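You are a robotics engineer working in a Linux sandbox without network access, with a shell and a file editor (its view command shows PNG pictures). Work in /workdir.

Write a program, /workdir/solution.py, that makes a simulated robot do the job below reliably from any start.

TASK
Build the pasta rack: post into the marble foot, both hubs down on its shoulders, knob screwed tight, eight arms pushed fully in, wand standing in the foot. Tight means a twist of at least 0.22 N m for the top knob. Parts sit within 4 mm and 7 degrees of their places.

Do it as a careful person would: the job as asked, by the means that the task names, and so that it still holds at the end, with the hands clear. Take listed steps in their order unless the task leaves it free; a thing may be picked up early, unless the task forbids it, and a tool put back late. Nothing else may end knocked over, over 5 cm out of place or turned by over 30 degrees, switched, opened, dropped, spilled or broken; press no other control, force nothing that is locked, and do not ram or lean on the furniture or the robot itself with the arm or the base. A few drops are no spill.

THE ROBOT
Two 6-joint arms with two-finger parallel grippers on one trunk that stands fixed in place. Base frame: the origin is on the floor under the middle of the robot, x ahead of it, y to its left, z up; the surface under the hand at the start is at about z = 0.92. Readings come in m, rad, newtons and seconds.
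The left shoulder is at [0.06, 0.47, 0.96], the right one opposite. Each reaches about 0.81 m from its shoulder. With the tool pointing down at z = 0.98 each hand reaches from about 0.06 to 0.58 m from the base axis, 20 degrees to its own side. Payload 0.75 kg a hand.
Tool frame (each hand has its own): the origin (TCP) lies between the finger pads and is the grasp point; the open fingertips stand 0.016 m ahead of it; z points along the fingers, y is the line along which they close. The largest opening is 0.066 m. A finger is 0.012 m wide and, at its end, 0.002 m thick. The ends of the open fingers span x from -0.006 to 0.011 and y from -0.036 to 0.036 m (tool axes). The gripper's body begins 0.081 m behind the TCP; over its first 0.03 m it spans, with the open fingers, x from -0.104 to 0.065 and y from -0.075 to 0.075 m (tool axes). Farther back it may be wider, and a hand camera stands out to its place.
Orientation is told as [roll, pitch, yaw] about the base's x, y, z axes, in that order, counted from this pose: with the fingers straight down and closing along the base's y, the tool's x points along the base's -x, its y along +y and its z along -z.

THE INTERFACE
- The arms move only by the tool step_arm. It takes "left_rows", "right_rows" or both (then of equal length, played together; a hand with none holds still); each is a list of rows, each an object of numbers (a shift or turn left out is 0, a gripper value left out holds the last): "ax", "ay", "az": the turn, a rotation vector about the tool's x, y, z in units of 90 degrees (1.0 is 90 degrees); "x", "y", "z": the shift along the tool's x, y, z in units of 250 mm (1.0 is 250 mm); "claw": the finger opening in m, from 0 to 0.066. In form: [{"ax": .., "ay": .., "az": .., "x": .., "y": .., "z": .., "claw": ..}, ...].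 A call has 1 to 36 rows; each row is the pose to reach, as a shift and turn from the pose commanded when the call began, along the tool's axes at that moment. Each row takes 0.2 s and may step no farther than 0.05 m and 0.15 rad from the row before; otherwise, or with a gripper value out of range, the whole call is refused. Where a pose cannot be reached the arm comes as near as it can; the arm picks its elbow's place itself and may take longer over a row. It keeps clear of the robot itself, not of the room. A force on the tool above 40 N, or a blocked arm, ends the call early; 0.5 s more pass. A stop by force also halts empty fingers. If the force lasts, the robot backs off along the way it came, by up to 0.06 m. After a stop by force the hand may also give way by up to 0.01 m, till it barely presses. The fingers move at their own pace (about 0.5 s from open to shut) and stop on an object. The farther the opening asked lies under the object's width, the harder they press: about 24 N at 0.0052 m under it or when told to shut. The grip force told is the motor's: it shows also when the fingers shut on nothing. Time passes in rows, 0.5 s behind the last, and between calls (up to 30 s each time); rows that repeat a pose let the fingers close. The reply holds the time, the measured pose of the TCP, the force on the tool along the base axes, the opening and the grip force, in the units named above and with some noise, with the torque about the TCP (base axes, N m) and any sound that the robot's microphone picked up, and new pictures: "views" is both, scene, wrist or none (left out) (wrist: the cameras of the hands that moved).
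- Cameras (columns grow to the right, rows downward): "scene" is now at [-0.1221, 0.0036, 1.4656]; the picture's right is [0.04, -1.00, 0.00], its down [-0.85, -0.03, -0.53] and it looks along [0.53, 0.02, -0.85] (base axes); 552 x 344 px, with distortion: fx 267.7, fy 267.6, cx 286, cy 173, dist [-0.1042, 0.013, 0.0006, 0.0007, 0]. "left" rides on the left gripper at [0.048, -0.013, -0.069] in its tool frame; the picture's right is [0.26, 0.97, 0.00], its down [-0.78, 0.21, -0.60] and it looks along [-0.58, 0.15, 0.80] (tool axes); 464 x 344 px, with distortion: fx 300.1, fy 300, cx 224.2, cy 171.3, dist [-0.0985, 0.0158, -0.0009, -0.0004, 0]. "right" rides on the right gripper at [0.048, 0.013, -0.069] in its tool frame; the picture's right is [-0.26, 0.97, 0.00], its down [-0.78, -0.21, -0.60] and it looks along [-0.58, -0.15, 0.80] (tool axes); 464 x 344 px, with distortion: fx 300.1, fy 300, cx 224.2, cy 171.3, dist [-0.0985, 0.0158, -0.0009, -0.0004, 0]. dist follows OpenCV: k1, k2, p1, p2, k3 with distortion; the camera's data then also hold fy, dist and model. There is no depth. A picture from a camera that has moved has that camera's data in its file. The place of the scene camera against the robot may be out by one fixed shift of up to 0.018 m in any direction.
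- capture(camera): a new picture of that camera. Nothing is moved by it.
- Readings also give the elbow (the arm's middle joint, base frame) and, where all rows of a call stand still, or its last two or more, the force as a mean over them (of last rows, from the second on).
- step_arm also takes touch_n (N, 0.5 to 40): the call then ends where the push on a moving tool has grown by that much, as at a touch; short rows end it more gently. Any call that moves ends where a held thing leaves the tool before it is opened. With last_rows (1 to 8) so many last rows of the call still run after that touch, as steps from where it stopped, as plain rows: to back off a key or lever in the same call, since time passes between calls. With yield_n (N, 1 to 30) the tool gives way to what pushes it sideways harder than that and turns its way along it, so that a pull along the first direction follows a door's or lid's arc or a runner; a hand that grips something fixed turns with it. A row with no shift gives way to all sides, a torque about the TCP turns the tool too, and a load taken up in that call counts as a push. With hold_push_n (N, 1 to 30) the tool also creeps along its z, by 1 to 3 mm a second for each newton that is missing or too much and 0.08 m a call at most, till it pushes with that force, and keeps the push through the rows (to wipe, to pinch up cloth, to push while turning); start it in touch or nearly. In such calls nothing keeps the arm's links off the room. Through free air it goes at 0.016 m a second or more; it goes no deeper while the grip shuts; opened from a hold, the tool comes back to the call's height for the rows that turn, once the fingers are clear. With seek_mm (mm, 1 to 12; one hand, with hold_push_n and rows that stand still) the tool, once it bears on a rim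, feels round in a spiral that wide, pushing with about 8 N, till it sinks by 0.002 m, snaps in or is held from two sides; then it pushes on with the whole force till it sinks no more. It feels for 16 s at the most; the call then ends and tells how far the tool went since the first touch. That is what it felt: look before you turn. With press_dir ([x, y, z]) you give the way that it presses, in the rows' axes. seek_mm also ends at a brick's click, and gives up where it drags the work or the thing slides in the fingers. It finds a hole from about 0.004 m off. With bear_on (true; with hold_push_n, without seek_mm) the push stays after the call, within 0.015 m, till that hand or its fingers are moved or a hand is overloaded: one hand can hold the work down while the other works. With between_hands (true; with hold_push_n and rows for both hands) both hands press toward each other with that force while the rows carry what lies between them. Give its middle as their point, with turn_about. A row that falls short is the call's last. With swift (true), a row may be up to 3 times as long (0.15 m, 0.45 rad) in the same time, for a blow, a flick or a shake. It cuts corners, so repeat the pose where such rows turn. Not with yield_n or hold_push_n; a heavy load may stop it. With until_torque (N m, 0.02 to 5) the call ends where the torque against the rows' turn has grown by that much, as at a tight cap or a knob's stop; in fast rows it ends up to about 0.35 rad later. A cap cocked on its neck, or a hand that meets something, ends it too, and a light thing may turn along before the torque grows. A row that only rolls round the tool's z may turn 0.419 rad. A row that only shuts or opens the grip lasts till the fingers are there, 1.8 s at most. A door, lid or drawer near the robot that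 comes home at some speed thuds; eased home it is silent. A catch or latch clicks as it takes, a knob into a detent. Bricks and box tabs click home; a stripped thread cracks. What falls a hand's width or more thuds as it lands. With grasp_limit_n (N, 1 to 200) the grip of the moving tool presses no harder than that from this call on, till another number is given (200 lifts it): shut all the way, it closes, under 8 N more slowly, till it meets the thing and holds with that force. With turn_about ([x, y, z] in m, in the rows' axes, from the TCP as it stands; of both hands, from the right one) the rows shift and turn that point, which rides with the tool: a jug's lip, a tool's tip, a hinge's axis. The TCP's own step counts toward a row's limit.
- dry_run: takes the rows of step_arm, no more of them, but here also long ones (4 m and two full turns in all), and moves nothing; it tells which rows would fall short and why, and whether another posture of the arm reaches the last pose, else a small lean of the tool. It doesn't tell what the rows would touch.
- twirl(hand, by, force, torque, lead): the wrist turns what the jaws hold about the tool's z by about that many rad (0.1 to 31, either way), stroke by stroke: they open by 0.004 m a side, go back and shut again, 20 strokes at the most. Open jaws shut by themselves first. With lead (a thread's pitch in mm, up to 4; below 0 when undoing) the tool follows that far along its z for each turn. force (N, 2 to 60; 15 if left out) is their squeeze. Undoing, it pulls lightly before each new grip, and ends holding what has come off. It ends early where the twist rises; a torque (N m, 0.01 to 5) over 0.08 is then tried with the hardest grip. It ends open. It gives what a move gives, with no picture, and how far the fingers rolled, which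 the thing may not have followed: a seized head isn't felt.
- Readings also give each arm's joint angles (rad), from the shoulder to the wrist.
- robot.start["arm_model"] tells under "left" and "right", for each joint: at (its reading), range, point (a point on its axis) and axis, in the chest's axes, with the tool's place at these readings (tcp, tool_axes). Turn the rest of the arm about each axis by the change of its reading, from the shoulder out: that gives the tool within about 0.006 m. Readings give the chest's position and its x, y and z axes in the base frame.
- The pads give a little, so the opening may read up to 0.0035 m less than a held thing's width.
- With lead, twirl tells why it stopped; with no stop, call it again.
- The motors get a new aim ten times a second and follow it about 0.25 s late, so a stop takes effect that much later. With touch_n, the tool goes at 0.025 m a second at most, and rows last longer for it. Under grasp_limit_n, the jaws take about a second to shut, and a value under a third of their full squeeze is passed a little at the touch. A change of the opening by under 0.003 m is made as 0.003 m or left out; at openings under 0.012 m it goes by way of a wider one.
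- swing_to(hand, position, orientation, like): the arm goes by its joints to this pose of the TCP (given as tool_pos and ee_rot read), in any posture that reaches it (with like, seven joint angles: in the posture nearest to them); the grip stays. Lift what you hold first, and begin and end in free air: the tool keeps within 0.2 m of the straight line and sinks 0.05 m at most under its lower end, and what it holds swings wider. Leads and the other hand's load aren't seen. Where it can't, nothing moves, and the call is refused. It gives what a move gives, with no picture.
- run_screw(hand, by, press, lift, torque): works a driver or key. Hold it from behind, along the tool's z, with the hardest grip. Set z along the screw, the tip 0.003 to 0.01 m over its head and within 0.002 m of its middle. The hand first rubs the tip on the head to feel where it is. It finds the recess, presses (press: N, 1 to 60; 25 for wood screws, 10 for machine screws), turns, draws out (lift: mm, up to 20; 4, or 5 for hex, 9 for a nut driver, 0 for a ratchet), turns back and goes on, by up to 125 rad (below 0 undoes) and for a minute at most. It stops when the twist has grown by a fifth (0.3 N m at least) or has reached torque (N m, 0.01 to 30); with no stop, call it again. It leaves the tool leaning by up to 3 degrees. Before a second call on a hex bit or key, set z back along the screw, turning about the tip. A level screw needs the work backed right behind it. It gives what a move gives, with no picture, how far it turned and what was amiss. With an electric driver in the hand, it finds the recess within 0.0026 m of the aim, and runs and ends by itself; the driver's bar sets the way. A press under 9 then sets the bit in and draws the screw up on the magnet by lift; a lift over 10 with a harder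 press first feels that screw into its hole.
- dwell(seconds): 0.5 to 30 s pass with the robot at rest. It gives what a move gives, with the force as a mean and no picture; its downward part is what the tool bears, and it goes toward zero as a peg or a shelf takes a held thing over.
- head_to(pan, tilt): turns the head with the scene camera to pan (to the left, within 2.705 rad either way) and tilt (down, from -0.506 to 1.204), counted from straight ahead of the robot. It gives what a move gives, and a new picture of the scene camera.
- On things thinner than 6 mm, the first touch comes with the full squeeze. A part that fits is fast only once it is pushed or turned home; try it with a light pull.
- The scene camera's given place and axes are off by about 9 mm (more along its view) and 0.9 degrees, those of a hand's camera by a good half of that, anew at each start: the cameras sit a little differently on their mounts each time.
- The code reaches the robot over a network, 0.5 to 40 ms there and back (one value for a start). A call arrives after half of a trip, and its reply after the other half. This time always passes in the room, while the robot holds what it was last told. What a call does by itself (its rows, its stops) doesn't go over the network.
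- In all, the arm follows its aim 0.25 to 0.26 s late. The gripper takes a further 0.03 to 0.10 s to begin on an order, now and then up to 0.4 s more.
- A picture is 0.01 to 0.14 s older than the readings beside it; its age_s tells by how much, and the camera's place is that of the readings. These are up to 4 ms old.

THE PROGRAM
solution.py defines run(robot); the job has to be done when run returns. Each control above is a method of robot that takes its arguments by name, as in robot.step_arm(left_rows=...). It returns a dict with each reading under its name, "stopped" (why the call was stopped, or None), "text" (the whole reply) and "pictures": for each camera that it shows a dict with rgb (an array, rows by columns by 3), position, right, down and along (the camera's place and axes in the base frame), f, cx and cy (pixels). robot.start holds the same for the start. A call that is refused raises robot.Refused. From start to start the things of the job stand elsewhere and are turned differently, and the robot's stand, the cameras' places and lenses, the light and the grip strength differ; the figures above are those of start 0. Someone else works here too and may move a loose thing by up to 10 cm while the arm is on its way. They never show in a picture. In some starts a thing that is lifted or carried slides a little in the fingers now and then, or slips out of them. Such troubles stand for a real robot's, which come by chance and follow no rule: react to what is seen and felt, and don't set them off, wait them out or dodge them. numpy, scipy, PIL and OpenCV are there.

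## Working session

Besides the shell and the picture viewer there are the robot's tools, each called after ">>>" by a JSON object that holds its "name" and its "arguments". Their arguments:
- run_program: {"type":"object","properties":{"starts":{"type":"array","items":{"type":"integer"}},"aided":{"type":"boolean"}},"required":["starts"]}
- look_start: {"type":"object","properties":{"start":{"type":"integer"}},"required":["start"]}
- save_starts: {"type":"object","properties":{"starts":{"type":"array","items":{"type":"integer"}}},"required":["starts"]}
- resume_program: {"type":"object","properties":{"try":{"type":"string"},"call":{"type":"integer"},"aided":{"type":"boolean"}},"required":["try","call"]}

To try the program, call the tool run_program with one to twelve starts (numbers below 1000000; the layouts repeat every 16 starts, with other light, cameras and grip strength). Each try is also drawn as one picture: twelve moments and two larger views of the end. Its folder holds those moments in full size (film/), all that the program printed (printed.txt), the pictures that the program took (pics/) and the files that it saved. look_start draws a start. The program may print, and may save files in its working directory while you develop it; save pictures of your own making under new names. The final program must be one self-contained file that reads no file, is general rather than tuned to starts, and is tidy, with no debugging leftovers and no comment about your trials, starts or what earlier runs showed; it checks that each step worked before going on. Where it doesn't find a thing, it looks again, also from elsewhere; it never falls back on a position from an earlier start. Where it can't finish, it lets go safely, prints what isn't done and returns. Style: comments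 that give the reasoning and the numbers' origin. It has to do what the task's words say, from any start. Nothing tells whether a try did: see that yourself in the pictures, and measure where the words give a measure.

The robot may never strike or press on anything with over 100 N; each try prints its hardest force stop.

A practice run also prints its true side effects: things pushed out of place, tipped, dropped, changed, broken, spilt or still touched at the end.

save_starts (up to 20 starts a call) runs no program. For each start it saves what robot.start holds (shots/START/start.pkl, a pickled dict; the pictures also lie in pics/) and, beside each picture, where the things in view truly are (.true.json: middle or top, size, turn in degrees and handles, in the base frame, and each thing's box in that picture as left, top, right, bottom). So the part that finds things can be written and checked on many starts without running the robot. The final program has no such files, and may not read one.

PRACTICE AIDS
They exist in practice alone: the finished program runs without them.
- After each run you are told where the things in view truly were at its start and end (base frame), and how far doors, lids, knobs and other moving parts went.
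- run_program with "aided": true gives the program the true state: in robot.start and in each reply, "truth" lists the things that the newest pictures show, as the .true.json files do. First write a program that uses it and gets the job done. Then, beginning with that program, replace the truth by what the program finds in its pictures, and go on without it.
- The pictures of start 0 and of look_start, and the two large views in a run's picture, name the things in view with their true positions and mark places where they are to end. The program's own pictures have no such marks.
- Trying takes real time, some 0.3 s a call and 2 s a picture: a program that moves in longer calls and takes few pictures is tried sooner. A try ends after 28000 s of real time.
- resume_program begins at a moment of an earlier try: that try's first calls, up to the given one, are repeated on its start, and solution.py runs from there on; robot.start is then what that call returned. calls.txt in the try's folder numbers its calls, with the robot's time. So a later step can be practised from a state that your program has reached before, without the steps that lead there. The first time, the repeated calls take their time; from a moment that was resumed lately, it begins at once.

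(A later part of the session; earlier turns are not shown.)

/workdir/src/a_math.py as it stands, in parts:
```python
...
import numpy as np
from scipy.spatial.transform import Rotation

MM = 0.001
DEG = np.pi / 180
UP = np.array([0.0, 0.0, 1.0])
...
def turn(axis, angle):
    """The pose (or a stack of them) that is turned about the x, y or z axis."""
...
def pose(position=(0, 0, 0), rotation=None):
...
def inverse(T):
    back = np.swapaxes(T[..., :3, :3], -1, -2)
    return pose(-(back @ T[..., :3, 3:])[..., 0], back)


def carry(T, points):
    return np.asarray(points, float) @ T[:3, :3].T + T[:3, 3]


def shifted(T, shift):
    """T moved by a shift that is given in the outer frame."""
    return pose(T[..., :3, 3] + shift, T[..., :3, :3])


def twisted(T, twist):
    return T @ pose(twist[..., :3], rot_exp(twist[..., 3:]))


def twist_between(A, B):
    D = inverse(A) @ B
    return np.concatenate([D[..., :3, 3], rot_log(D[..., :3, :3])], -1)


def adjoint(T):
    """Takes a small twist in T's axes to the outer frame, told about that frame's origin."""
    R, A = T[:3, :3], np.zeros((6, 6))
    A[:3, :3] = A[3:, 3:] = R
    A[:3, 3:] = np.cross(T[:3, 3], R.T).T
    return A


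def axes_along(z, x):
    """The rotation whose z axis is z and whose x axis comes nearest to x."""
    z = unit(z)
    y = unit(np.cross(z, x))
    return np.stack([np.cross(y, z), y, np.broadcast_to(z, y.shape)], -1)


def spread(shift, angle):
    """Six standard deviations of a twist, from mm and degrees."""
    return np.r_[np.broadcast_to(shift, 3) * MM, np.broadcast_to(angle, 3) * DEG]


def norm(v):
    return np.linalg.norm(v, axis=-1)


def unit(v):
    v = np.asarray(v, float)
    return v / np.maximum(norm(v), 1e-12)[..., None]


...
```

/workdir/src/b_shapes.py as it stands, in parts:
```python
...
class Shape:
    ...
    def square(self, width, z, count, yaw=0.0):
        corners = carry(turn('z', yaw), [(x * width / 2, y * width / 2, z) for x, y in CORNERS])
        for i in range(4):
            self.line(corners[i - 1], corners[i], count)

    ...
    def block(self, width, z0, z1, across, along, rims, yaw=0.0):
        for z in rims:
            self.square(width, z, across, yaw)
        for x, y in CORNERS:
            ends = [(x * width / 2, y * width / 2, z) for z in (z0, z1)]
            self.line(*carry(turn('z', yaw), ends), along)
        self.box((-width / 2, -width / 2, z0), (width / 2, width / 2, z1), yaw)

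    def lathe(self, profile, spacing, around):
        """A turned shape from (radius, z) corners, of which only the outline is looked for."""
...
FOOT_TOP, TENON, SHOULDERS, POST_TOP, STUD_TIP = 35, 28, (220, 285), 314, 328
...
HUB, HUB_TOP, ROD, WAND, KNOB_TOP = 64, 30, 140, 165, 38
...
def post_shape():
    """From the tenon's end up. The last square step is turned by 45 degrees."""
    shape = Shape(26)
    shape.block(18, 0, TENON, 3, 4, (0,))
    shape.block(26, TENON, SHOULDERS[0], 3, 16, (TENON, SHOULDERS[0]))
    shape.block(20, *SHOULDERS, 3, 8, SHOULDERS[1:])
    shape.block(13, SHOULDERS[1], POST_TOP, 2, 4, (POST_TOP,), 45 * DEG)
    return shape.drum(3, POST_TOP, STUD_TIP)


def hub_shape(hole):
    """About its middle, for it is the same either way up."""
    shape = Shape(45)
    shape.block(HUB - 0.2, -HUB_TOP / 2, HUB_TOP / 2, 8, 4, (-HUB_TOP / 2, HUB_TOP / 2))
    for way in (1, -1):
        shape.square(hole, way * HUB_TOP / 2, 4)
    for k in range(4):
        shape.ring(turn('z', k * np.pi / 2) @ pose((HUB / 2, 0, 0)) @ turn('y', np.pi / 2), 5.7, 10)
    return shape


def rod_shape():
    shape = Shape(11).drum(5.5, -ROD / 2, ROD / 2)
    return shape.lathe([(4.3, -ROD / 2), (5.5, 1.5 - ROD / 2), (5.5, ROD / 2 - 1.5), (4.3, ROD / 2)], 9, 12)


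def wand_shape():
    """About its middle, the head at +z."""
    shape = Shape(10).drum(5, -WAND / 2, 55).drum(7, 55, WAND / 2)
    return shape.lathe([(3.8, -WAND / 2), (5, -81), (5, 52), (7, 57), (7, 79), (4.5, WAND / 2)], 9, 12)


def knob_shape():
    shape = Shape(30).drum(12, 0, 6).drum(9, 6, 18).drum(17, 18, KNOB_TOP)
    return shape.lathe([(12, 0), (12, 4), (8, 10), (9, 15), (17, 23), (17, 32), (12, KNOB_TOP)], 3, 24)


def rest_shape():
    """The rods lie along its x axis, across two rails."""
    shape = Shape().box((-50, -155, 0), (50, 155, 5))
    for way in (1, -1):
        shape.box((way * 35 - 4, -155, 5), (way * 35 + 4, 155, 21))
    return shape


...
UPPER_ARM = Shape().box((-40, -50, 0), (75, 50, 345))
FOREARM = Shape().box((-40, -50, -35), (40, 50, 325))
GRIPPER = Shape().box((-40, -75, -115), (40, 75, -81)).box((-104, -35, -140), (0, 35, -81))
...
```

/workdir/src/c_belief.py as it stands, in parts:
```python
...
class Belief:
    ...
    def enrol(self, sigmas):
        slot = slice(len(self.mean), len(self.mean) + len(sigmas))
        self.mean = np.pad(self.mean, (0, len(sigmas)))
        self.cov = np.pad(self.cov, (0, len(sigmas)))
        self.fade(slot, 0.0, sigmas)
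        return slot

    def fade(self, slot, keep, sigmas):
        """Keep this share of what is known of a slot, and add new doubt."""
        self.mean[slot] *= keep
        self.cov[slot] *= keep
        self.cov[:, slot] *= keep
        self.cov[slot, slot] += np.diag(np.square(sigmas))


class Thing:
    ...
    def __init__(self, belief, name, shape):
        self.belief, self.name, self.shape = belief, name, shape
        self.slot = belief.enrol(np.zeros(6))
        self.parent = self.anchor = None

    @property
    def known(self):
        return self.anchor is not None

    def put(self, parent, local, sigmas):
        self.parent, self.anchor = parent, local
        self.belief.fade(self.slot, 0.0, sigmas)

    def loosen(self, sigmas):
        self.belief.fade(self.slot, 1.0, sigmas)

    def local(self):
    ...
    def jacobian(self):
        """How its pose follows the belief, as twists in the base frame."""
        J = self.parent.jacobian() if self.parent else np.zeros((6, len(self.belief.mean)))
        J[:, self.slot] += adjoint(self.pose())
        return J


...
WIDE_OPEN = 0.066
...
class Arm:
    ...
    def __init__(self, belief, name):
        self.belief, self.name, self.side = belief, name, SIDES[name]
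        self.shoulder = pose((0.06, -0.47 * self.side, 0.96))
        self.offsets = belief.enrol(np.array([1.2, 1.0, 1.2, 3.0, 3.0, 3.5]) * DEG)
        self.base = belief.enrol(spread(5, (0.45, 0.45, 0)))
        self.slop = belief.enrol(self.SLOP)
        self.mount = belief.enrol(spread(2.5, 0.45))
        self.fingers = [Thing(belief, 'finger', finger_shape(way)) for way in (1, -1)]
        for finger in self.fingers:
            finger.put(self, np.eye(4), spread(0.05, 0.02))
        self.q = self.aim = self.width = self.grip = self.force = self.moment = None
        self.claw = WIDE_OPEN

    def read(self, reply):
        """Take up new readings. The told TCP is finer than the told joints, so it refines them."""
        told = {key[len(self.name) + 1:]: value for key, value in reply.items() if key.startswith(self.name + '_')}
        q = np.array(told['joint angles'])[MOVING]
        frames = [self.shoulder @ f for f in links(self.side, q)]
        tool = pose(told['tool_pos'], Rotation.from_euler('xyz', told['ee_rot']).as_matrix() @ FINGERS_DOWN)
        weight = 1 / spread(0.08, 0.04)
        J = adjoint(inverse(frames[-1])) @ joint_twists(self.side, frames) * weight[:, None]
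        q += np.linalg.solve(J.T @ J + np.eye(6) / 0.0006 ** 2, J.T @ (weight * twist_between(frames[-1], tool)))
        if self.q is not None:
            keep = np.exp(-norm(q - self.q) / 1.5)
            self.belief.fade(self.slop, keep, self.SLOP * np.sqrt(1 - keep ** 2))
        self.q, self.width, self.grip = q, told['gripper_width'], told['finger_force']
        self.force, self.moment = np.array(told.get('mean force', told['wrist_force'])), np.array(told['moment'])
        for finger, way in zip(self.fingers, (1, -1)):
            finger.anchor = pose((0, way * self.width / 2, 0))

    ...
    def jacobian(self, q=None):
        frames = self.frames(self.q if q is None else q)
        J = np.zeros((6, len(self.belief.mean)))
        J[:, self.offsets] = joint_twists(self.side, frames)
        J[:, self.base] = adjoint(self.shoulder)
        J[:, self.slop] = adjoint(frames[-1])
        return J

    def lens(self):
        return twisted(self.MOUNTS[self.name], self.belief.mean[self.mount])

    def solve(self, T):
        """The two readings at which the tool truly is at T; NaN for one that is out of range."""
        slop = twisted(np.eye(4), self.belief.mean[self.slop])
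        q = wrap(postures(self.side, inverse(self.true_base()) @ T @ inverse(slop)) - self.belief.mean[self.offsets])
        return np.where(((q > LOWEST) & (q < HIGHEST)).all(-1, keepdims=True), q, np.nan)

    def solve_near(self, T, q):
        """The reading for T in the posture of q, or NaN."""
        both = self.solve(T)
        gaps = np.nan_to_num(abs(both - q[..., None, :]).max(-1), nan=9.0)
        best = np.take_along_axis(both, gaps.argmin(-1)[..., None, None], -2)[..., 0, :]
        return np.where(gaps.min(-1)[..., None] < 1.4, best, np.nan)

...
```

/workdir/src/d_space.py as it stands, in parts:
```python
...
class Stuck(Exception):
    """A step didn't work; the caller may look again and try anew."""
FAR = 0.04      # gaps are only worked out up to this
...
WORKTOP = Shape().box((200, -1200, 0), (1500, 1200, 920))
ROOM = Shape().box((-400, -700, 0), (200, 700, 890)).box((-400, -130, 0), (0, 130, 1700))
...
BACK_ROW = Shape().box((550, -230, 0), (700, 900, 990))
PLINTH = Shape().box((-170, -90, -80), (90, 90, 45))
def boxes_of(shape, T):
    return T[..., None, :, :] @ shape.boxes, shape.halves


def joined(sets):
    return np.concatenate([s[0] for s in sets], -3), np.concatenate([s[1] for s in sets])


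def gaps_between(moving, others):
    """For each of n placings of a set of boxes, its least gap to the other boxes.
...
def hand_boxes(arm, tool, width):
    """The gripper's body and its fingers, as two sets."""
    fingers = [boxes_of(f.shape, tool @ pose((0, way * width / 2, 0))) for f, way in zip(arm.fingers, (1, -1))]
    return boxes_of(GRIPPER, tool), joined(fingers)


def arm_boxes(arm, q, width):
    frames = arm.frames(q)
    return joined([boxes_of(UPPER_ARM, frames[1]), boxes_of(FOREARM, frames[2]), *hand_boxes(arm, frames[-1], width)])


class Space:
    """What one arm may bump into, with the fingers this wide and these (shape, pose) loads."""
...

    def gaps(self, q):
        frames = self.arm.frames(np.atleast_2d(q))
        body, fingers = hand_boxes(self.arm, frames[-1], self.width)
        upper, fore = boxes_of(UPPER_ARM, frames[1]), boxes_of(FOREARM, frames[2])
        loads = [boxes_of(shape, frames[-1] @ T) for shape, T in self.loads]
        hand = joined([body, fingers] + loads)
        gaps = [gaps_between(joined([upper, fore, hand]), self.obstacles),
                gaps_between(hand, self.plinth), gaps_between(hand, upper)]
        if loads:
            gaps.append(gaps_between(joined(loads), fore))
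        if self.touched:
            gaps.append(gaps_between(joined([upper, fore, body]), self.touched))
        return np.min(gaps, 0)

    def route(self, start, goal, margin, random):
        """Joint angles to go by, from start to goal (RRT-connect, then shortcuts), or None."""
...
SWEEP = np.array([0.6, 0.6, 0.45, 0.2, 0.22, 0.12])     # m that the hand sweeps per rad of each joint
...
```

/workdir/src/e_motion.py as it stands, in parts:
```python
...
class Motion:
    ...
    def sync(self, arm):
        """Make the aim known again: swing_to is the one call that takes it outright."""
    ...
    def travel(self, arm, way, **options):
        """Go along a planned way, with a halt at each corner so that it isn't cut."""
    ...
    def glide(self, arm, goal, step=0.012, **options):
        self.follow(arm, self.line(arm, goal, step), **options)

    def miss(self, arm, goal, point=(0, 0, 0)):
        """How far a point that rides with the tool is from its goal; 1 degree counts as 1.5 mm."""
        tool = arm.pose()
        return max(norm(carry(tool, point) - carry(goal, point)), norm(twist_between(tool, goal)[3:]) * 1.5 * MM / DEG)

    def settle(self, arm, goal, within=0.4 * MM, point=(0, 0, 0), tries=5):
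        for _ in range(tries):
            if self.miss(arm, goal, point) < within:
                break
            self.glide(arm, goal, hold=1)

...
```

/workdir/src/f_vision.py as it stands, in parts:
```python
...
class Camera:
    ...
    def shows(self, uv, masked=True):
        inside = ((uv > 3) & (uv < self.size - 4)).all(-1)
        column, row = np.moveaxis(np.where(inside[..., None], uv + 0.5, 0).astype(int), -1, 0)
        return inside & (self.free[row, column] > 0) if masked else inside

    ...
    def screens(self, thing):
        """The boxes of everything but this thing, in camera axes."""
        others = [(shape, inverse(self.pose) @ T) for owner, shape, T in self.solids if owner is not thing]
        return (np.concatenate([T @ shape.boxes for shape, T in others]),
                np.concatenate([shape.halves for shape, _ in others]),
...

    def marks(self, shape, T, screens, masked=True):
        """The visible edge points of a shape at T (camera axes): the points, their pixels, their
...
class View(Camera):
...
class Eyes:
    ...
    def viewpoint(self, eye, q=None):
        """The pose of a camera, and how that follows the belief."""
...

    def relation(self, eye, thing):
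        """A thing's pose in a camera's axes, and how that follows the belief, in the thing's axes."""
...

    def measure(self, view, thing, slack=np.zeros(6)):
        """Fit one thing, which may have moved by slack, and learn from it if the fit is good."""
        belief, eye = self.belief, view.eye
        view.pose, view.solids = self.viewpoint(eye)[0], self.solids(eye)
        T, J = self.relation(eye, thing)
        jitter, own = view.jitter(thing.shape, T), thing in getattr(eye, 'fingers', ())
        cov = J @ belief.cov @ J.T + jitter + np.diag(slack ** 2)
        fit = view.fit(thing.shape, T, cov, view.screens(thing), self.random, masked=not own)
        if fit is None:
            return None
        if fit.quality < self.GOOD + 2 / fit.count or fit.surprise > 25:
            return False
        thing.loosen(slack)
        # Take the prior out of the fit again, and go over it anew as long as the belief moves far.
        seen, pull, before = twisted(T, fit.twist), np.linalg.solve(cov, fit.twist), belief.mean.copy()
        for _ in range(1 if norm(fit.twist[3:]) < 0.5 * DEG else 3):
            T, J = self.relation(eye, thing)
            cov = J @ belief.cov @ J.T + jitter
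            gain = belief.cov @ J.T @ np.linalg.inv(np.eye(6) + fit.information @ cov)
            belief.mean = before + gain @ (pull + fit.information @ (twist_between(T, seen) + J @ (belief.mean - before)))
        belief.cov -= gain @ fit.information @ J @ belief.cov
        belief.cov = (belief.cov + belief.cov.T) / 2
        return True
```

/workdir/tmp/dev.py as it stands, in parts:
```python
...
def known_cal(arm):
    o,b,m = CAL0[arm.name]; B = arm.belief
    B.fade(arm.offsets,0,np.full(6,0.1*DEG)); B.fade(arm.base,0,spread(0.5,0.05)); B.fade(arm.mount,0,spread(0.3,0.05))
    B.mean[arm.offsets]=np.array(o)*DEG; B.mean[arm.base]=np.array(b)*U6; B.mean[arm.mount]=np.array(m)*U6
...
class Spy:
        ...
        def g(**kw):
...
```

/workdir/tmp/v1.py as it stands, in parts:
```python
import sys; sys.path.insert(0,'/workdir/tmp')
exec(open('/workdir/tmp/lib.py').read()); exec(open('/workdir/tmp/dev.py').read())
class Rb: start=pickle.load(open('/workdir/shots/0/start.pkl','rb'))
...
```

```bash
cd /workdir && python3 - <<'E'
s=open('src/b_shapes.py').read()
s=s.replace("[(4.3, -ROD / 2), (5.5, 1.5 - ROD / 2), (5.5, ROD / 2 - 1.5), (4.3, ROD / 2)]","[(4.05, -ROD / 2), (5.5, 2 - ROD / 2), (5.5, ROD / 2 - 2), (4.05, ROD / 2)]")
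s=s.replace("[(3.8, -WAND / 2), (5, -81), (5, 52), (7, 57), (7, 79), (4.5, WAND / 2)]","[(3.3, -WAND / 2), (5.05, -80.5), (5.05, 52.3), (7.1, 56.8), (7.1, 78.6), (4.4, WAND / 2)]")
s=s.replace("""    return shape.lathe([(12, 0), (12, 4), (8, 10), (9, 15), (17, 23), (17, 32), (12, KNOB_TOP)], 3, 24)""","""    return shape.lathe([(11.9, 0), (11.9, 2.7), (9, 8.3), (9.1, 15), (15.8, 21.1), (17, 31.9), (12, 38.4)], 3, 24)""")
s=s.replace("shape.block(18, 0","shape.block(17.7, 0").replace("shape.block(20, *SH","shape.block(19.6, *SH").replace("shape.block(13, SH","shape.block(12.8, SH").replace("(POST_TOP,), 45","(POST_TOP,), 45").replace("HUB - 0.2,","HUB,")
s=s.replace("(50, 155, 5))","(50, 155, 4))").replace("-155, 5), (way","-155, 4), (way")
open('src/b_shapes.py','w').write(s)
s=open('src/c_belief.py').read()
s=s.replace('''        self.fade(slot, 0.0, sigmas)
        return slot

    def fade(self, slot, keep, sigmas):''','''        self.fade(slot, 0.0, np.diag(np.square(sigmas)))
        return slot

    def fade(self, slot, keep, doubt):''').replace("self.cov[slot, slot] += np.diag(np.square(sigmas))","self.cov[slot, slot] += doubt")
s=s.replace('''        self.parent = self.anchor = None
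''','''        self.parent = self.anchor = self.play = None
''')
s=s.replace('''    def put(self, parent, local, sigmas):
        self.parent, self.anchor = parent, local
        self.belief.fade(self.slot, 0.0, sigmas)

    def loosen(self, sigmas):
        self.belief.fade(self.slot, 1.0, sigmas)
''','''    def put(self, parent, local, doubt, play=np.zeros(6), frame=np.eye(4)):
        """Doubt: how well this pose is known. Play: how a small knock moves it. Both are standard
        deviations in a frame that is given in the thing's own."""
        self.parent, self.anchor = parent, local
        doubt, self.play = (adjoint(frame) @ np.diag(s ** 2) @ adjoint(frame).T for s in (doubt, play))
        self.belief.fade(self.slot, 0.0, doubt)

    def loosen(self, knocks):
        self.belief.fade(self.slot, 1.0, knocks ** 2 * self.play)
''')
s=s.replace("self.belief.fade(self.slop, keep, self.SLOP * np.sqrt(1 - keep ** 2))","self.belief.fade(self.slop, keep, np.diag(self.SLOP ** 2) * (1 - keep ** 2))")
open('src/c_belief.py','w').write(s)
s=open('src/f_vision.py').read()
s=s.replace("def measure(self, view, thing, slack=np.zeros(6)):","def measure(self, view, thing, knocks=0):").replace("which may have moved by slack,","which may have had some knocks,")
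s=s.replace("np.diag(slack ** 2)","knocks ** 2 * thing.play").replace("thing.loosen(slack)","thing.loosen(knocks)")
s+='''
    def look(self, eye, wanted=(), knocks=(0, 3)):
        """Take a picture and measure all that it shows. Gives those of the wanted things that were
        seen; these alone are searched for farther off as well."""
        view = self.camera(eye, self.robot.capture(camera=eye.name)['pictures'][eye.name])
        for finger in getattr(eye, 'fingers', ()):
            self.measure(view, finger)
        seen = [thing for thing in wanted if any(self.measure(view, thing, k) for k in knocks)]
        for thing in self.things:
            if thing.known and thing not in wanted and len(thing.shape.points) and self.worth_it(eye, thing):
                self.measure(view, thing)
        self.view = view
        return seen

    def worth_it(self, eye, thing):
        """Far things are too small to learn from, and are better not mistaken for their neighbours."""
        return norm(self.relation(eye, thing)[0][:3, 3]) < (0.25 + 4 * thing.shape.girth)

    def doubt_between(self, thing, other, point):
        """The rows that give, from the belief, the error of a thing against another at a point."""
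        J = adjoint(pose(-point)) @ (thing.jacobian() - other.jacobian())
        return np.vstack([J[:3], 0.03 * J[3:]])

    def doubt_after(self, camera, eye, q, things, rows):
        """The doubt in those rows that would be left after a picture from this posture."""
        camera.pose, own = self.viewpoint(eye, q)
        J, information, jitter = [], [], []
        for thing in things:
            T = inverse(camera.pose) @ thing.pose()
            moves = camera.marks(thing.shape, T, camera.screens(thing))[3]
            J.append(adjoint(inverse(thing.pose())) @ (thing.jacobian() - own))
            information.append(moves.T @ moves * (len(moves) >= 14) * 0.5 / View.EDGE ** 2)
            jitter.append(camera.jitter(thing.shape, T))
        J, information, cov = np.vstack(J), block_diag(*information), self.belief.cov.copy()
        cov[eye.slop, eye.slop] += np.diag(eye.SLOP ** 2)
        link, spread_ = rows @ cov @ J.T, J @ cov @ J.T + block_diag(*jitter)
        learnt = link @ np.linalg.solve(np.eye(len(J)) + information @ spread_, information @ link.T)
        return np.sqrt(np.trace(rows @ cov @ rows.T - learnt))
'''
open('src/f_vision.py','w').write(s)
s=open('src/a_math.py').read().replace("from scipy.spatial","from scipy.linalg import block_diag\nfrom scipy.spatial"); open('src/a_math.py','w').write(s)
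s=open('src/d_space.py').read()
s=s.replace('''    def gaps(self, q):
''','''    def gaps(self, q, fine=1):
        """The least gap at each posture; that of fingers and load counts fine times."""
''').replace('''        gaps = [gaps_between(joined([upper, fore, hand]), self.obstacles),
''','''        gaps = [gaps_between(joined([upper, fore, body]), self.obstacles),
                gaps_between(joined([fingers] + loads), self.obstacles) * fine,
''')
open('src/d_space.py','w').write(s)
s=open('tmp/dev.py').read()
s=s.replace("B.fade(arm.offsets,0,np.full(6,0.1*DEG)); B.fade(arm.base,0,spread(0.5,0.05)); B.fade(arm.mount,0,spread(0.3,0.05))","B.fade(arm.offsets,0,np.eye(6)*(0.1*DEG)**2); B.fade(arm.base,0,np.diag(spread(0.5,0.05)**2)); B.fade(arm.mount,0,np.diag(spread(0.3,0.05)**2))")
open('tmp/dev.py','w').write(s)
E
cat > src/g_parts.py <<'E'
# ---------------------------------------------------------------------------------------------
# The parts: how each can be gripped, which of its poses look alike, and where it belongs.
# ---------------------------------------------------------------------------------------------

# Tool poses in the part's frame, what each costs, the part's width there and the opening to come with.
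Grips = namedtuple('Grips', 'poses costs width opening')
# A part goes in along its seat's -z. Gates: how far above the seat it has to find a hole.
Seat = namedtuple('Seat', 'parent local gates mouth')
FLIP = turn('x', np.pi)


def spins(count):
    return turn('z', np.arange(count) * 2 * np.pi / count)


def grips(width, opening, choices):
    """Choices: (a point between the pads in mm, how far that is ahead of the TCP, the fingers'
    direction, the line of closing, the cost). Each is taken with the hand either way round."""
    poses = [pose(np.array(point) * MM - ahead * MM * unit(along), axes_along(along, way * np.cross(closing, along)))
             for point, ahead, along, closing, _ in choices for way in (1, -1)]
    return Grips(np.array(poses), np.repeat([choice[-1] for choice in choices], 2), width * MM, opening * MM)


def slanted(degrees):
    """A direction in the x-z plane that is this far from straight down."""
    return np.array([np.sin(degrees * DEG), 0, -np.cos(degrees * DEG)])


class Part(Thing):
    def __init__(self, belief, name, shape, alike, grips_, middle=0.0):
        super().__init__(belief, name, shape)
        self.alike, self.grips, self.middle = alike, grips_, middle * MM * UP
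        self.seat = None

    def centre(self):
        return carry(self.pose(), self.middle)


def make_post(belief):
    # It balances 140 mm above the tenon's end.
    choices = [((0, 0, z), 3, slanted(a), (0, 1, 0), abs(z - 130) / 150) for z in (105, 130, 155) for a in range(45, 136, 15)]
    return Part(belief, 'post', post_shape(), spins(4), [grips(26, 44, choices)], 164)


def make_hub(belief, name, hole, keep_off):
    """Off the table it can only be taken across its sides. But the post's top is too far away for
    fingers that point down, so it goes on held by its rim, keep_off mm clear of its middle."""
    sides = [((x, 0, 4), 3, slanted(a), (0, 1, 0), 0) for x in (-14, 0) for a in (0, 15, 30, 45)]
    rims = [(-(keep_off + more) * turn('z', a * DEG)[:3, 0], 16, turn('z', a * DEG)[:3, 0], UP, abs(a) / 300)
            for a, more in ((0, 0), (20, 3), (-20, 3), (45, 6))]
    return Part(belief, name, hub_shape(hole), np.concatenate([spins(4), spins(4) @ FLIP]),
                [grips(HUB, 66, sides), grips(HUB_TOP, 42, rims)])


def make_knob(belief):
    choices = [((0, 0, 27), 4, slanted(a), (0, 1, 0), 0) for a in range(0, 91, 15)]
    return Part(belief, 'knob', knob_shape(), spins(24), [grips(33.5, 50, choices)], 19)


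def make_rod(belief, name):
    choices = [((0, 0, z), 5, slanted(a), (0, 1, 0), 0) for z in (-52, -18, 0, 18, 52) for a in (30, 45, 60, 75, 90)]
    return Part(belief, name, rod_shape(), np.concatenate([spins(16), spins(16) @ FLIP]), [grips(11, 22, choices)])


def make_wand(belief):
    choices = [((0, 0, z), 5, slanted(a), (0, 1, 0), 0) for z in (-10, 8, 26) for a in range(45, 136, 15)]
    return Part(belief, 'wand', wand_shape(), spins(16), [grips(10, 22, choices)])
E
cat > src/h_hands.py <<'E'
# ---------------------------------------------------------------------------------------------
# Handling: going places, watching, picking up, handing over and putting in.
# ---------------------------------------------------------------------------------------------

Choice = namedtuple('Choice', 'score arm grips grip tool q')
HOME = np.array([-0.1, -0.6, 1.75, 0.0, 1.7, 0.0])      # folded over the arm's own side of the table
BACK = pose((0, 0, -0.05))      # from where the fingers go in, and to where they draw back
HAND_OVER_COST = 0.7


class Hands:
    def __init__(self, robot):
        self.robot, self.random, self.belief = robot, np.random.default_rng(0), Belief()
        self.arms = [Arm(self.belief, 'left'), Arm(self.belief, 'right')]
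        self.motion = Motion(robot, self.arms)
        self.things = []
        self.eyes = Eyes(robot, self.belief, self.arms, self.things, self.random)

    def other(self, arm):
        return self.arms[arm is self.arms[0]]

    def held(self, arm):
        return [thing for thing in self.things if thing.parent is arm]

    def lay(self, thing, T, knocks):
        """Note that a thing lies at T, where it can only shift and turn level."""
        level = pose(rotation=T[:3, :3].T)
        play = spread((1, 1, 0.02), (0.02, 0.02, 0.04 / max(thing.shape.halves.max(), 0.02)))
        thing.put(None, T, np.hypot(play * knocks, spread(0.15, 0.1)), play, level)

    # ----- going places -----

    def space(self, arm, width=None, loads=None, touched=(), without=(), alone=False):
        """What is in an arm's way; alone: as if the other arm had made room."""
        mate = self.other(arm)
        obstacles = [boxes_of(shape, np.eye(4)) for shape in (WORKTOP, ROOM)]
        if not any(thing.pose()[0, 3] > 0.5 and thing.parent is None for thing in touched):
            obstacles.append(boxes_of(BACK_ROW, np.eye(4)))
        obstacles += [boxes_of(thing.shape, thing.pose()) for thing in self.things
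                      if thing.known and thing not in (*touched, *without) and thing.parent not in (arm, alone and mate)]
        obstacles.append(boxes_of(PLINTH, mate.shoulder) if alone else arm_boxes(mate, mate.q, mate.width))
        if loads is None:
            loads = [(thing.shape, thing.local()) for thing in self.held(arm)]
        return Space(arm, obstacles, arm.width if width is None else width, loads,
                     [boxes_of(thing.shape, thing.pose()) for thing in touched])

    def make_room(self, arm, postures, width=None, loads=None):
        """Send the other arm home if it is near any of these postures."""
        near, free = (self.space(arm, width, loads, alone=alone) for alone in (False, True))
        mate = self.other(arm)
        near.obstacles = arm_boxes(mate, mate.q, mate.width)
        if (near.gaps(postures) < np.clip(free.gaps(postures), 0.025, 0.03)).any():
            self.go(mate, HOME, shoo=False)

    def go(self, arm, q, width=None, shoo=True):
        """Go to a posture by a free way; the fingers take their new width on it."""
        if arm.aim is None:
            self.motion.sync(arm)
        widest = max(arm.width, width or 0)
        for margin in (0.022, 0.012):
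            way = self.space(arm, widest).route(arm.q, q, margin, self.random)
            if way:
                arm.claw = width or arm.claw
                return self.motion.travel(arm, way)
            if shoo:
                self.go(self.other(arm), HOME, shoo=False)
        raise Stuck(f'no free way for the {arm.name} arm')

    def rate(self, arm, stations):
        """Score tool poses. Each station is (its n tool poses, the space there); the arm has to go
        through all in one posture. Gives the indices that work, their first postures and scores."""
        q = arm.solve(stations[0][0]).reshape(-1, 6)
        index = np.arange(len(q)) // 2
        first, ease = q, arm.ease(q)
        passed = []
        for tools, _ in stations:
            keep = ease > 0.02
            index, first, passed = index[keep], first[keep], [p[keep] for p in passed]
            q = arm.solve_near(tools[index], q[keep])
            ease, passed = np.minimum(ease[keep], arm.ease(q)), passed + [q]
        gap = np.where(ease > 0.02, FAR, -1.0)
        for q, (_, space) in zip(passed, stations):
            if (gap > 0).any():
                gap[gap > 0] = np.minimum(gap[gap > 0], space.gaps(q[gap > 0], fine=3))
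        keep = gap > 3 * MM
        score = np.sqrt(np.minimum(gap[keep] / 0.02, 1)) * 1.5 + np.sqrt(np.minimum(ease[keep] / 0.35, 1)) * 1.5
        return index[keep], first[keep], score - 0.15 * abs(first[keep] - arm.q) @ SWEEP

    def choices(self, arm, part, grips_, tools, stations):
        """The best choice for each grip, of tool poses (likenesses x grips)."""
        tools = tools.reshape(-1, 4, 4)
        index, q, score = self.rate(arm, stations(tools))
        grip = index % len(grips_.poses)
        best = {}
        for k in np.argsort(score):
            best[grip[k]] = Choice(score[k] - grips_.costs[grip[k]], arm, grips_, grip[k], tools[index[k]], q[k])
        return best

    def pick_choices(self, arm, part, grips_):
        tools = part.pose() @ part.alike[:, None] @ grips_.poses
        # The pads have to come level at what lies on something, or they would tilt it.
        tools[abs(tools[..., 2, 1]) > 0.1] = np.nan
        space = self.space(arm, grips_.opening, (), touched=[part], alone=True)
        return self.choices(arm, part, grips_, tools, lambda T: [
            (T @ BACK, space), (T @ pose((0, 0, -0.02)), space), (T, space), (shifted(T, 0.06 * UP), space)])

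    def seat_choices(self, arm, part, seat, grips_):
        goal = seat.parent.pose() @ seat.local
        out = goal[:3, 2] * (seat.gates[0] + 0.02)
        space = self.space(arm, grips_.opening, (), without=[part], alone=True)
        choices = self.choices(arm, part, grips_, goal @ part.alike[:, None] @ grips_.poses, lambda T: [
            (shifted(T, out), space), (shifted(T, out / 2), space), (T, space), (T @ BACK, space)])
        # The nearer the grip is to the end that goes in, the less a small turn in the fingers matters.
        return {k: c._replace(score=c.score - 6 * norm(c.tool[:3, 3] - carry(goal, seat.mouth))) for k, c in choices.items()}

    # ----- watching -----

    def watch(self, arm, thing, other, point, enough, most=3, knocks=(0, 3)):
        """Look with a free hand from the most telling sides, till the thing's place against the
        other is known well enough at this point. Gives the things that were seen."""
        things, seen = [t for t in (thing, other) if isinstance(t, Thing)], set()
        for count in range(most):
            rows = self.eyes.doubt_between(thing, other, point)
            if len(seen) == len(things) and np.sqrt(np.trace(rows @ self.belief.cov @ rows.T)) < enough:
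                break
            if arm.claw < WIDE_OPEN and self.space(arm, WIDE_OPEN).gaps(arm.q)[0] > 3 * MM:
                self.motion.fingers(arm, WIDE_OPEN, 1)
            camera, postures = self.eyes.camera(arm), self.viewpoints(arm, point)
            if count:
                postures = postures[abs(postures - arm.q) @ SWEEP > 0.12]
            if not len(postures):
                break
            left = [self.eyes.doubt_after(camera, arm, q, things, rows) for q in postures]
            costs = np.log(np.maximum(left, 0.7 * enough)) + 0.25 * abs(postures - arm.q) @ SWEEP
            self.go(arm, postures[costs.argmin()], WIDE_OPEN, shoo=False)
            seen.update(self.eyes.look(arm, things, knocks))
        return seen

    def viewpoints(self, arm, point, distances=(0.14, 0.26), count=60):
        """Free postures whose camera has the point in the clear part of its picture."""
        n = 3000
        out = unit(self.random.normal(size=(n, 3)) + 0.5 * UP)
        cameras = pose(point + self.random.uniform(*distances, (n, 1)) * out, axes_along(-out, self.random.normal(size=(n, 3))))
        q = arm.solve(cameras @ turn('x', -self.random.uniform(0.05, 0.3, n)) @ inverse(arm.lens())).reshape(-1, 6)
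        q = q[arm.ease(q) > 0]
        q = q[np.argsort(abs(q - arm.q) @ SWEEP * self.random.uniform(0.5, 1.5, len(q)))][:8 * count]
        return q[self.space(arm, WIDE_OPEN).gaps(q) > 0.018][:count] if len(q) else q

    # ----- gripping -----

    def grasp(self, arm, part, choice):
        """Shut the fingers. The pads centre and square the part; the rest of its pose stays."""
        self.motion.fingers(arm, 0.0, 5)
        if abs(arm.width + 1.5 * MM - choice.grips.width) > 3 * MM:
            self.motion.fingers(arm, choice.grips.opening)
            raise Stuck(f'the fingers shut to {arm.width / MM:.0f} mm, not on the {part.name}')
        arm.held_width = arm.width
        nominal = inverse(choice.tool) @ choice.placed
        slip = twist_between(np.eye(4), inverse(arm.pose()) @ part.pose() @ inverse(nominal)) * [1, 0, 1, 0, 1, 0]
        local = twisted(np.eye(4), slip) @ nominal
        part.put(arm, local, spread((0.7, 0.2, 0.7), (0.5, 1.2, 0.5)), spread((1, 0.1, 1), (0.25, 2, 0.25)), inverse(local))

    def close_in(self, arm, part, choice):
        """From its stand-off, bring the open fingers round a part, as that is seen on the way."""
        grip = inverse(choice.placed) @ choice.tool
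        snug = choice.grips.opening - choice.grips.width < 4 * MM
        for attempt in range(4):
            # Just short of where the fingertips come level with the part.
            short = pose((0, 0, -self.clearance(arm, part, grip, choice.grips)))
            self.motion.glide(arm, part.pose() @ grip @ short)
            if snug or attempt:
                self.sighted(arm, part)
            self.motion.settle(arm, part.pose() @ grip @ short, 0.4 * MM if snug else 1.2 * MM, tries=7)
            self.motion.glide(arm, part.pose() @ grip, 0.005, hold=1, learn=0)
            if self.motion.miss(arm, part.pose() @ grip) < 3.5 * MM:
                self.motion.settle(arm, part.pose() @ grip, 1.2 * MM, tries=2)
                return self.grasp(arm, part, choice._replace(placed=part.pose(), tool=part.pose() @ grip))
            self.motion.glide(arm, part.pose() @ grip @ short @ pose((0, 0, -0.005)), learn=0)
            part.loosen(2)
        raise Stuck(f'the fingers do not get round the {part.name}')

    def clearance(self, arm, part, grip, grips_):
        backs = np.arange(0.01, 0.05, 0.002)
        fingers = hand_boxes(arm, grip @ pose(-backs[:, None] * UP), grips_.width - 4 * MM)[1]
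        return backs[min((gaps_between(fingers, boxes_of(part.shape, np.eye(4))) < 2 * MM).sum(), len(backs) - 1)]

    def sighted(self, arm, part):
        if not self.eyes.look(arm, [part], (0, 3, 9)):
            raise Lost(part)

    def pick(self, part, choice):
        arm, grip = choice.arm, inverse(part.pose()) @ choice.tool
        self.make_room(arm, np.array([choice.q, arm.solve_near(choice.tool, choice.q)]), WIDE_OPEN)
        self.go(arm, choice.q, WIDE_OPEN if self.space(arm, WIDE_OPEN).gaps(choice.q)[0] > 0.008 else choice.grips.opening)
        self.sighted(arm, part)
        arm.claw = choice.grips.opening
        self.close_in(arm, part, choice._replace(placed=part.pose(), tool=part.pose() @ grip))
        self.motion.glide(arm, shifted(arm.pose(), 0.06 * UP))
        self.check_held(arm, part)

    def check_held(self, arm, part):
        if arm.width < arm.held_width - 3 * MM:
            part.parent, part.anchor = None, part.pose()
            raise Lost(part)

    def meeting(self, part, wishes):
        """Postures for both arms in which the other takes the part with one of the wished grips."""
        giver, taker, local = part.parent, wishes[0].arm, part.local()
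        holding = [joined(hand_boxes(giver, T, width)) for T, width in
                   ((np.eye(4), giver.width), (np.eye(4), giver.opening), (BACK, giver.opening))]
        offers = []
        for wish in wishes:
            tools = local @ part.alike @ wish.grips.poses[wish.grip]
            gap = np.min([gaps_between(joined(hand_boxes(taker, T, wish.grips.opening)), joined(holding))
                          for T in (tools, tools @ BACK)], 0)
            gap = np.minimum(gap, gaps_between(boxes_of(GRIPPER, tools), boxes_of(part.shape, local)))
            offers += [(wish, T, wish.score + 1.5 * np.sqrt(min(g / 0.012, 1))) for T, g in zip(tools, gap) if g > 4 * MM]
        if not offers:
            return None
        n = 40000
        merit, relative = np.array([o[2] for o in offers]), np.array([o[1] for o in offers])
        odds = np.exp(3 * (merit - merit.max()))
        which = self.random.choice(len(offers), n, p=odds / odds.sum())
        # Over the table, so that what slips there doesn't fall off it.
        gives = pose(self.random.uniform((0.28, -0.25, 1.0), (0.45, 0.25, 1.2), (n, 3)), Rotation.random(n, self.random).as_matrix())
        takes = gives @ relative[which]
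        keep = (gives[:, 1, 2] * giver.side > 0) & (takes[:, 1, 2] * taker.side > 0)
        gives, takes, which = gives[keep], takes[keep], which[keep]
        keep = (giver.ease(giver.solve(gives)).max(1) > 0.15) & (taker.ease(taker.solve(takes)).max(1) > 0.15)
        gives, takes, which = gives[keep][:500], takes[keep][:500], which[keep][:500]
        giving, taking = self.space(giver, alone=True), self.space(taker, WIDE_OPEN, (), alone=True)
        first = self.rate(giver, [(gives, giving), (gives @ BACK, giving)])
        second = self.rate(taker, [(takes @ BACK, taking), (takes, taking)])
        i, j = np.nonzero(first[0][:, None] == second[0])
        scores = first[2][i] + second[2][j] + merit[which[first[0][i]]]
        for k in np.argsort(-scores)[:30]:
            index, q_give, q_take = first[0][i[k]], first[1][i[k]], second[1][j[k]]
            q_at = taker.solve_near(takes[index], q_take)
            frames = taker.frames(np.array([q_take, q_at]))
            links_ = joined([boxes_of(UPPER_ARM, frames[1]), boxes_of(FOREARM, frames[2])])
            if gaps_between(links_, arm_boxes(giver, q_give, giver.width)).min() > 0.03:
                return q_give, offers[which[index]][0]._replace(tool=takes[index], q=q_take, placed=gives[index] @ local)
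        return None

    def hand_over(self, part, q_give, choice):
        giver, taker = part.parent, choice.arm
        grip = inverse(choice.placed) @ choice.tool
        self.make_room(giver, q_give)
        self.go(giver, q_give)
        self.check_held(giver, part)
        part.loosen(1)
        self.eyes.look(giver, [part], (0, 3, 9))
        self.go(taker, self.posture(taker, part.pose() @ grip @ BACK, choice.q), choice.grips.opening, shoo=False)
        self.sighted(taker, part)
        self.close_in(taker, part, choice._replace(placed=part.pose(), tool=part.pose() @ grip))
        self.let_go(giver)
        self.check_held(taker, part)

    def posture(self, arm, tool, like):
        q = arm.solve_near(tool, like)
        if np.isnan(q).any():
            raise Stuck(f'out of the {arm.name} arm\'s reach')
        return q

    def let_go(self, arm):
        self.motion.fingers(arm, arm.opening)
        self.motion.glide(arm, arm.pose() @ BACK, 0.008)

    def actual_grip(self, part):
        arm = part.parent
        return Grips(inverse(part.local())[None], np.zeros(1), arm.width, arm.opening)

    def fetch(self, part, seat):
        """Get the part into a hand that can put it in its seat. Gives the choice for that."""
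        places = {arm: [c for g in part.grips for c in self.seat_choices(arm, part, seat, g).values()] for arm in self.arms}
        if not any(places.values()):
            raise Stuck(f'neither hand reaches the seat of the {part.name}')
        if part.parent not in self.arms:
            def worth(pick):
                same = [c.score for c in places[pick.arm] if c.grips is pick.grips and c.grip == pick.grip]
                across = [c.score - HAND_OVER_COST for c in places[self.other(pick.arm)]]
                back = [c.score - 2 * HAND_OVER_COST for c in places[pick.arm]]
                return pick.score + max(same + across + back)
            picks = [c for arm in self.arms for g in part.grips for c in self.pick_choices(arm, part, g).values()]
            if not picks:
                raise Stuck(f'neither hand can take the {part.name}')
            self.pick(part, max(picks, key=worth))
        for swaps in range(3):
            arm, taker = part.parent, self.other(part.parent)
            own = self.seat_choices(arm, part, seat, self.actual_grip(part)).get(0)
            wishes = sorted(places[taker], key=lambda c: -c.score)[:16]
            if own and (swaps or not wishes or own.score > wishes[0].score - HAND_OVER_COST - 0.3):
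                return own
            # With no seat in the other's reach, it only holds the part for a new grip of the first.
            wishes = wishes or [Choice(0, taker, g, k, None, None) for g in part.grips for k in range(len(g.poses))]
            found = self.meeting(part, wishes)
            if found:
                self.hand_over(part, *found)
            elif own:
                return own
        raise Stuck(f'no grip to put the {part.name} in with')
E
python3 - <<'E'
s=open('/workdir/src/h_hands.py').read()
s=s.replace("Choice = namedtuple('Choice', 'score arm grips grip tool q')","Choice = namedtuple('Choice', 'score arm grips grip tool q placed', defaults=[None])")
s=s.replace("arm.held_width = arm.width","arm.held_width, arm.opening = arm.width, choice.grips.opening")
s=s.replace('''HAND_OVER_COST = 0.7
''','''HAND_OVER_COST = 0.7


class Lost(Stuck):
    def __init__(self, thing):
        super().__init__(f'the {thing.name} is not where it was')
        self.thing = thing
''')
s=s.replace("tools[abs(tools[..., 2, 1]) > 0.1] = np.nan","tools[abs(tools[..., 2, 1]) > 0.1, :3, 3] = np.nan")
open('/workdir/src/h_hands.py','w').write(s)
s=open('/workdir/src/c_belief.py').read()
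s=s.replace("        self.claw = WIDE_OPEN\n","        self.claw = self.opening = self.held_width = WIDE_OPEN\n"); open('/workdir/src/c_belief.py','w').write(s)
E
```

```text
(no output)
```

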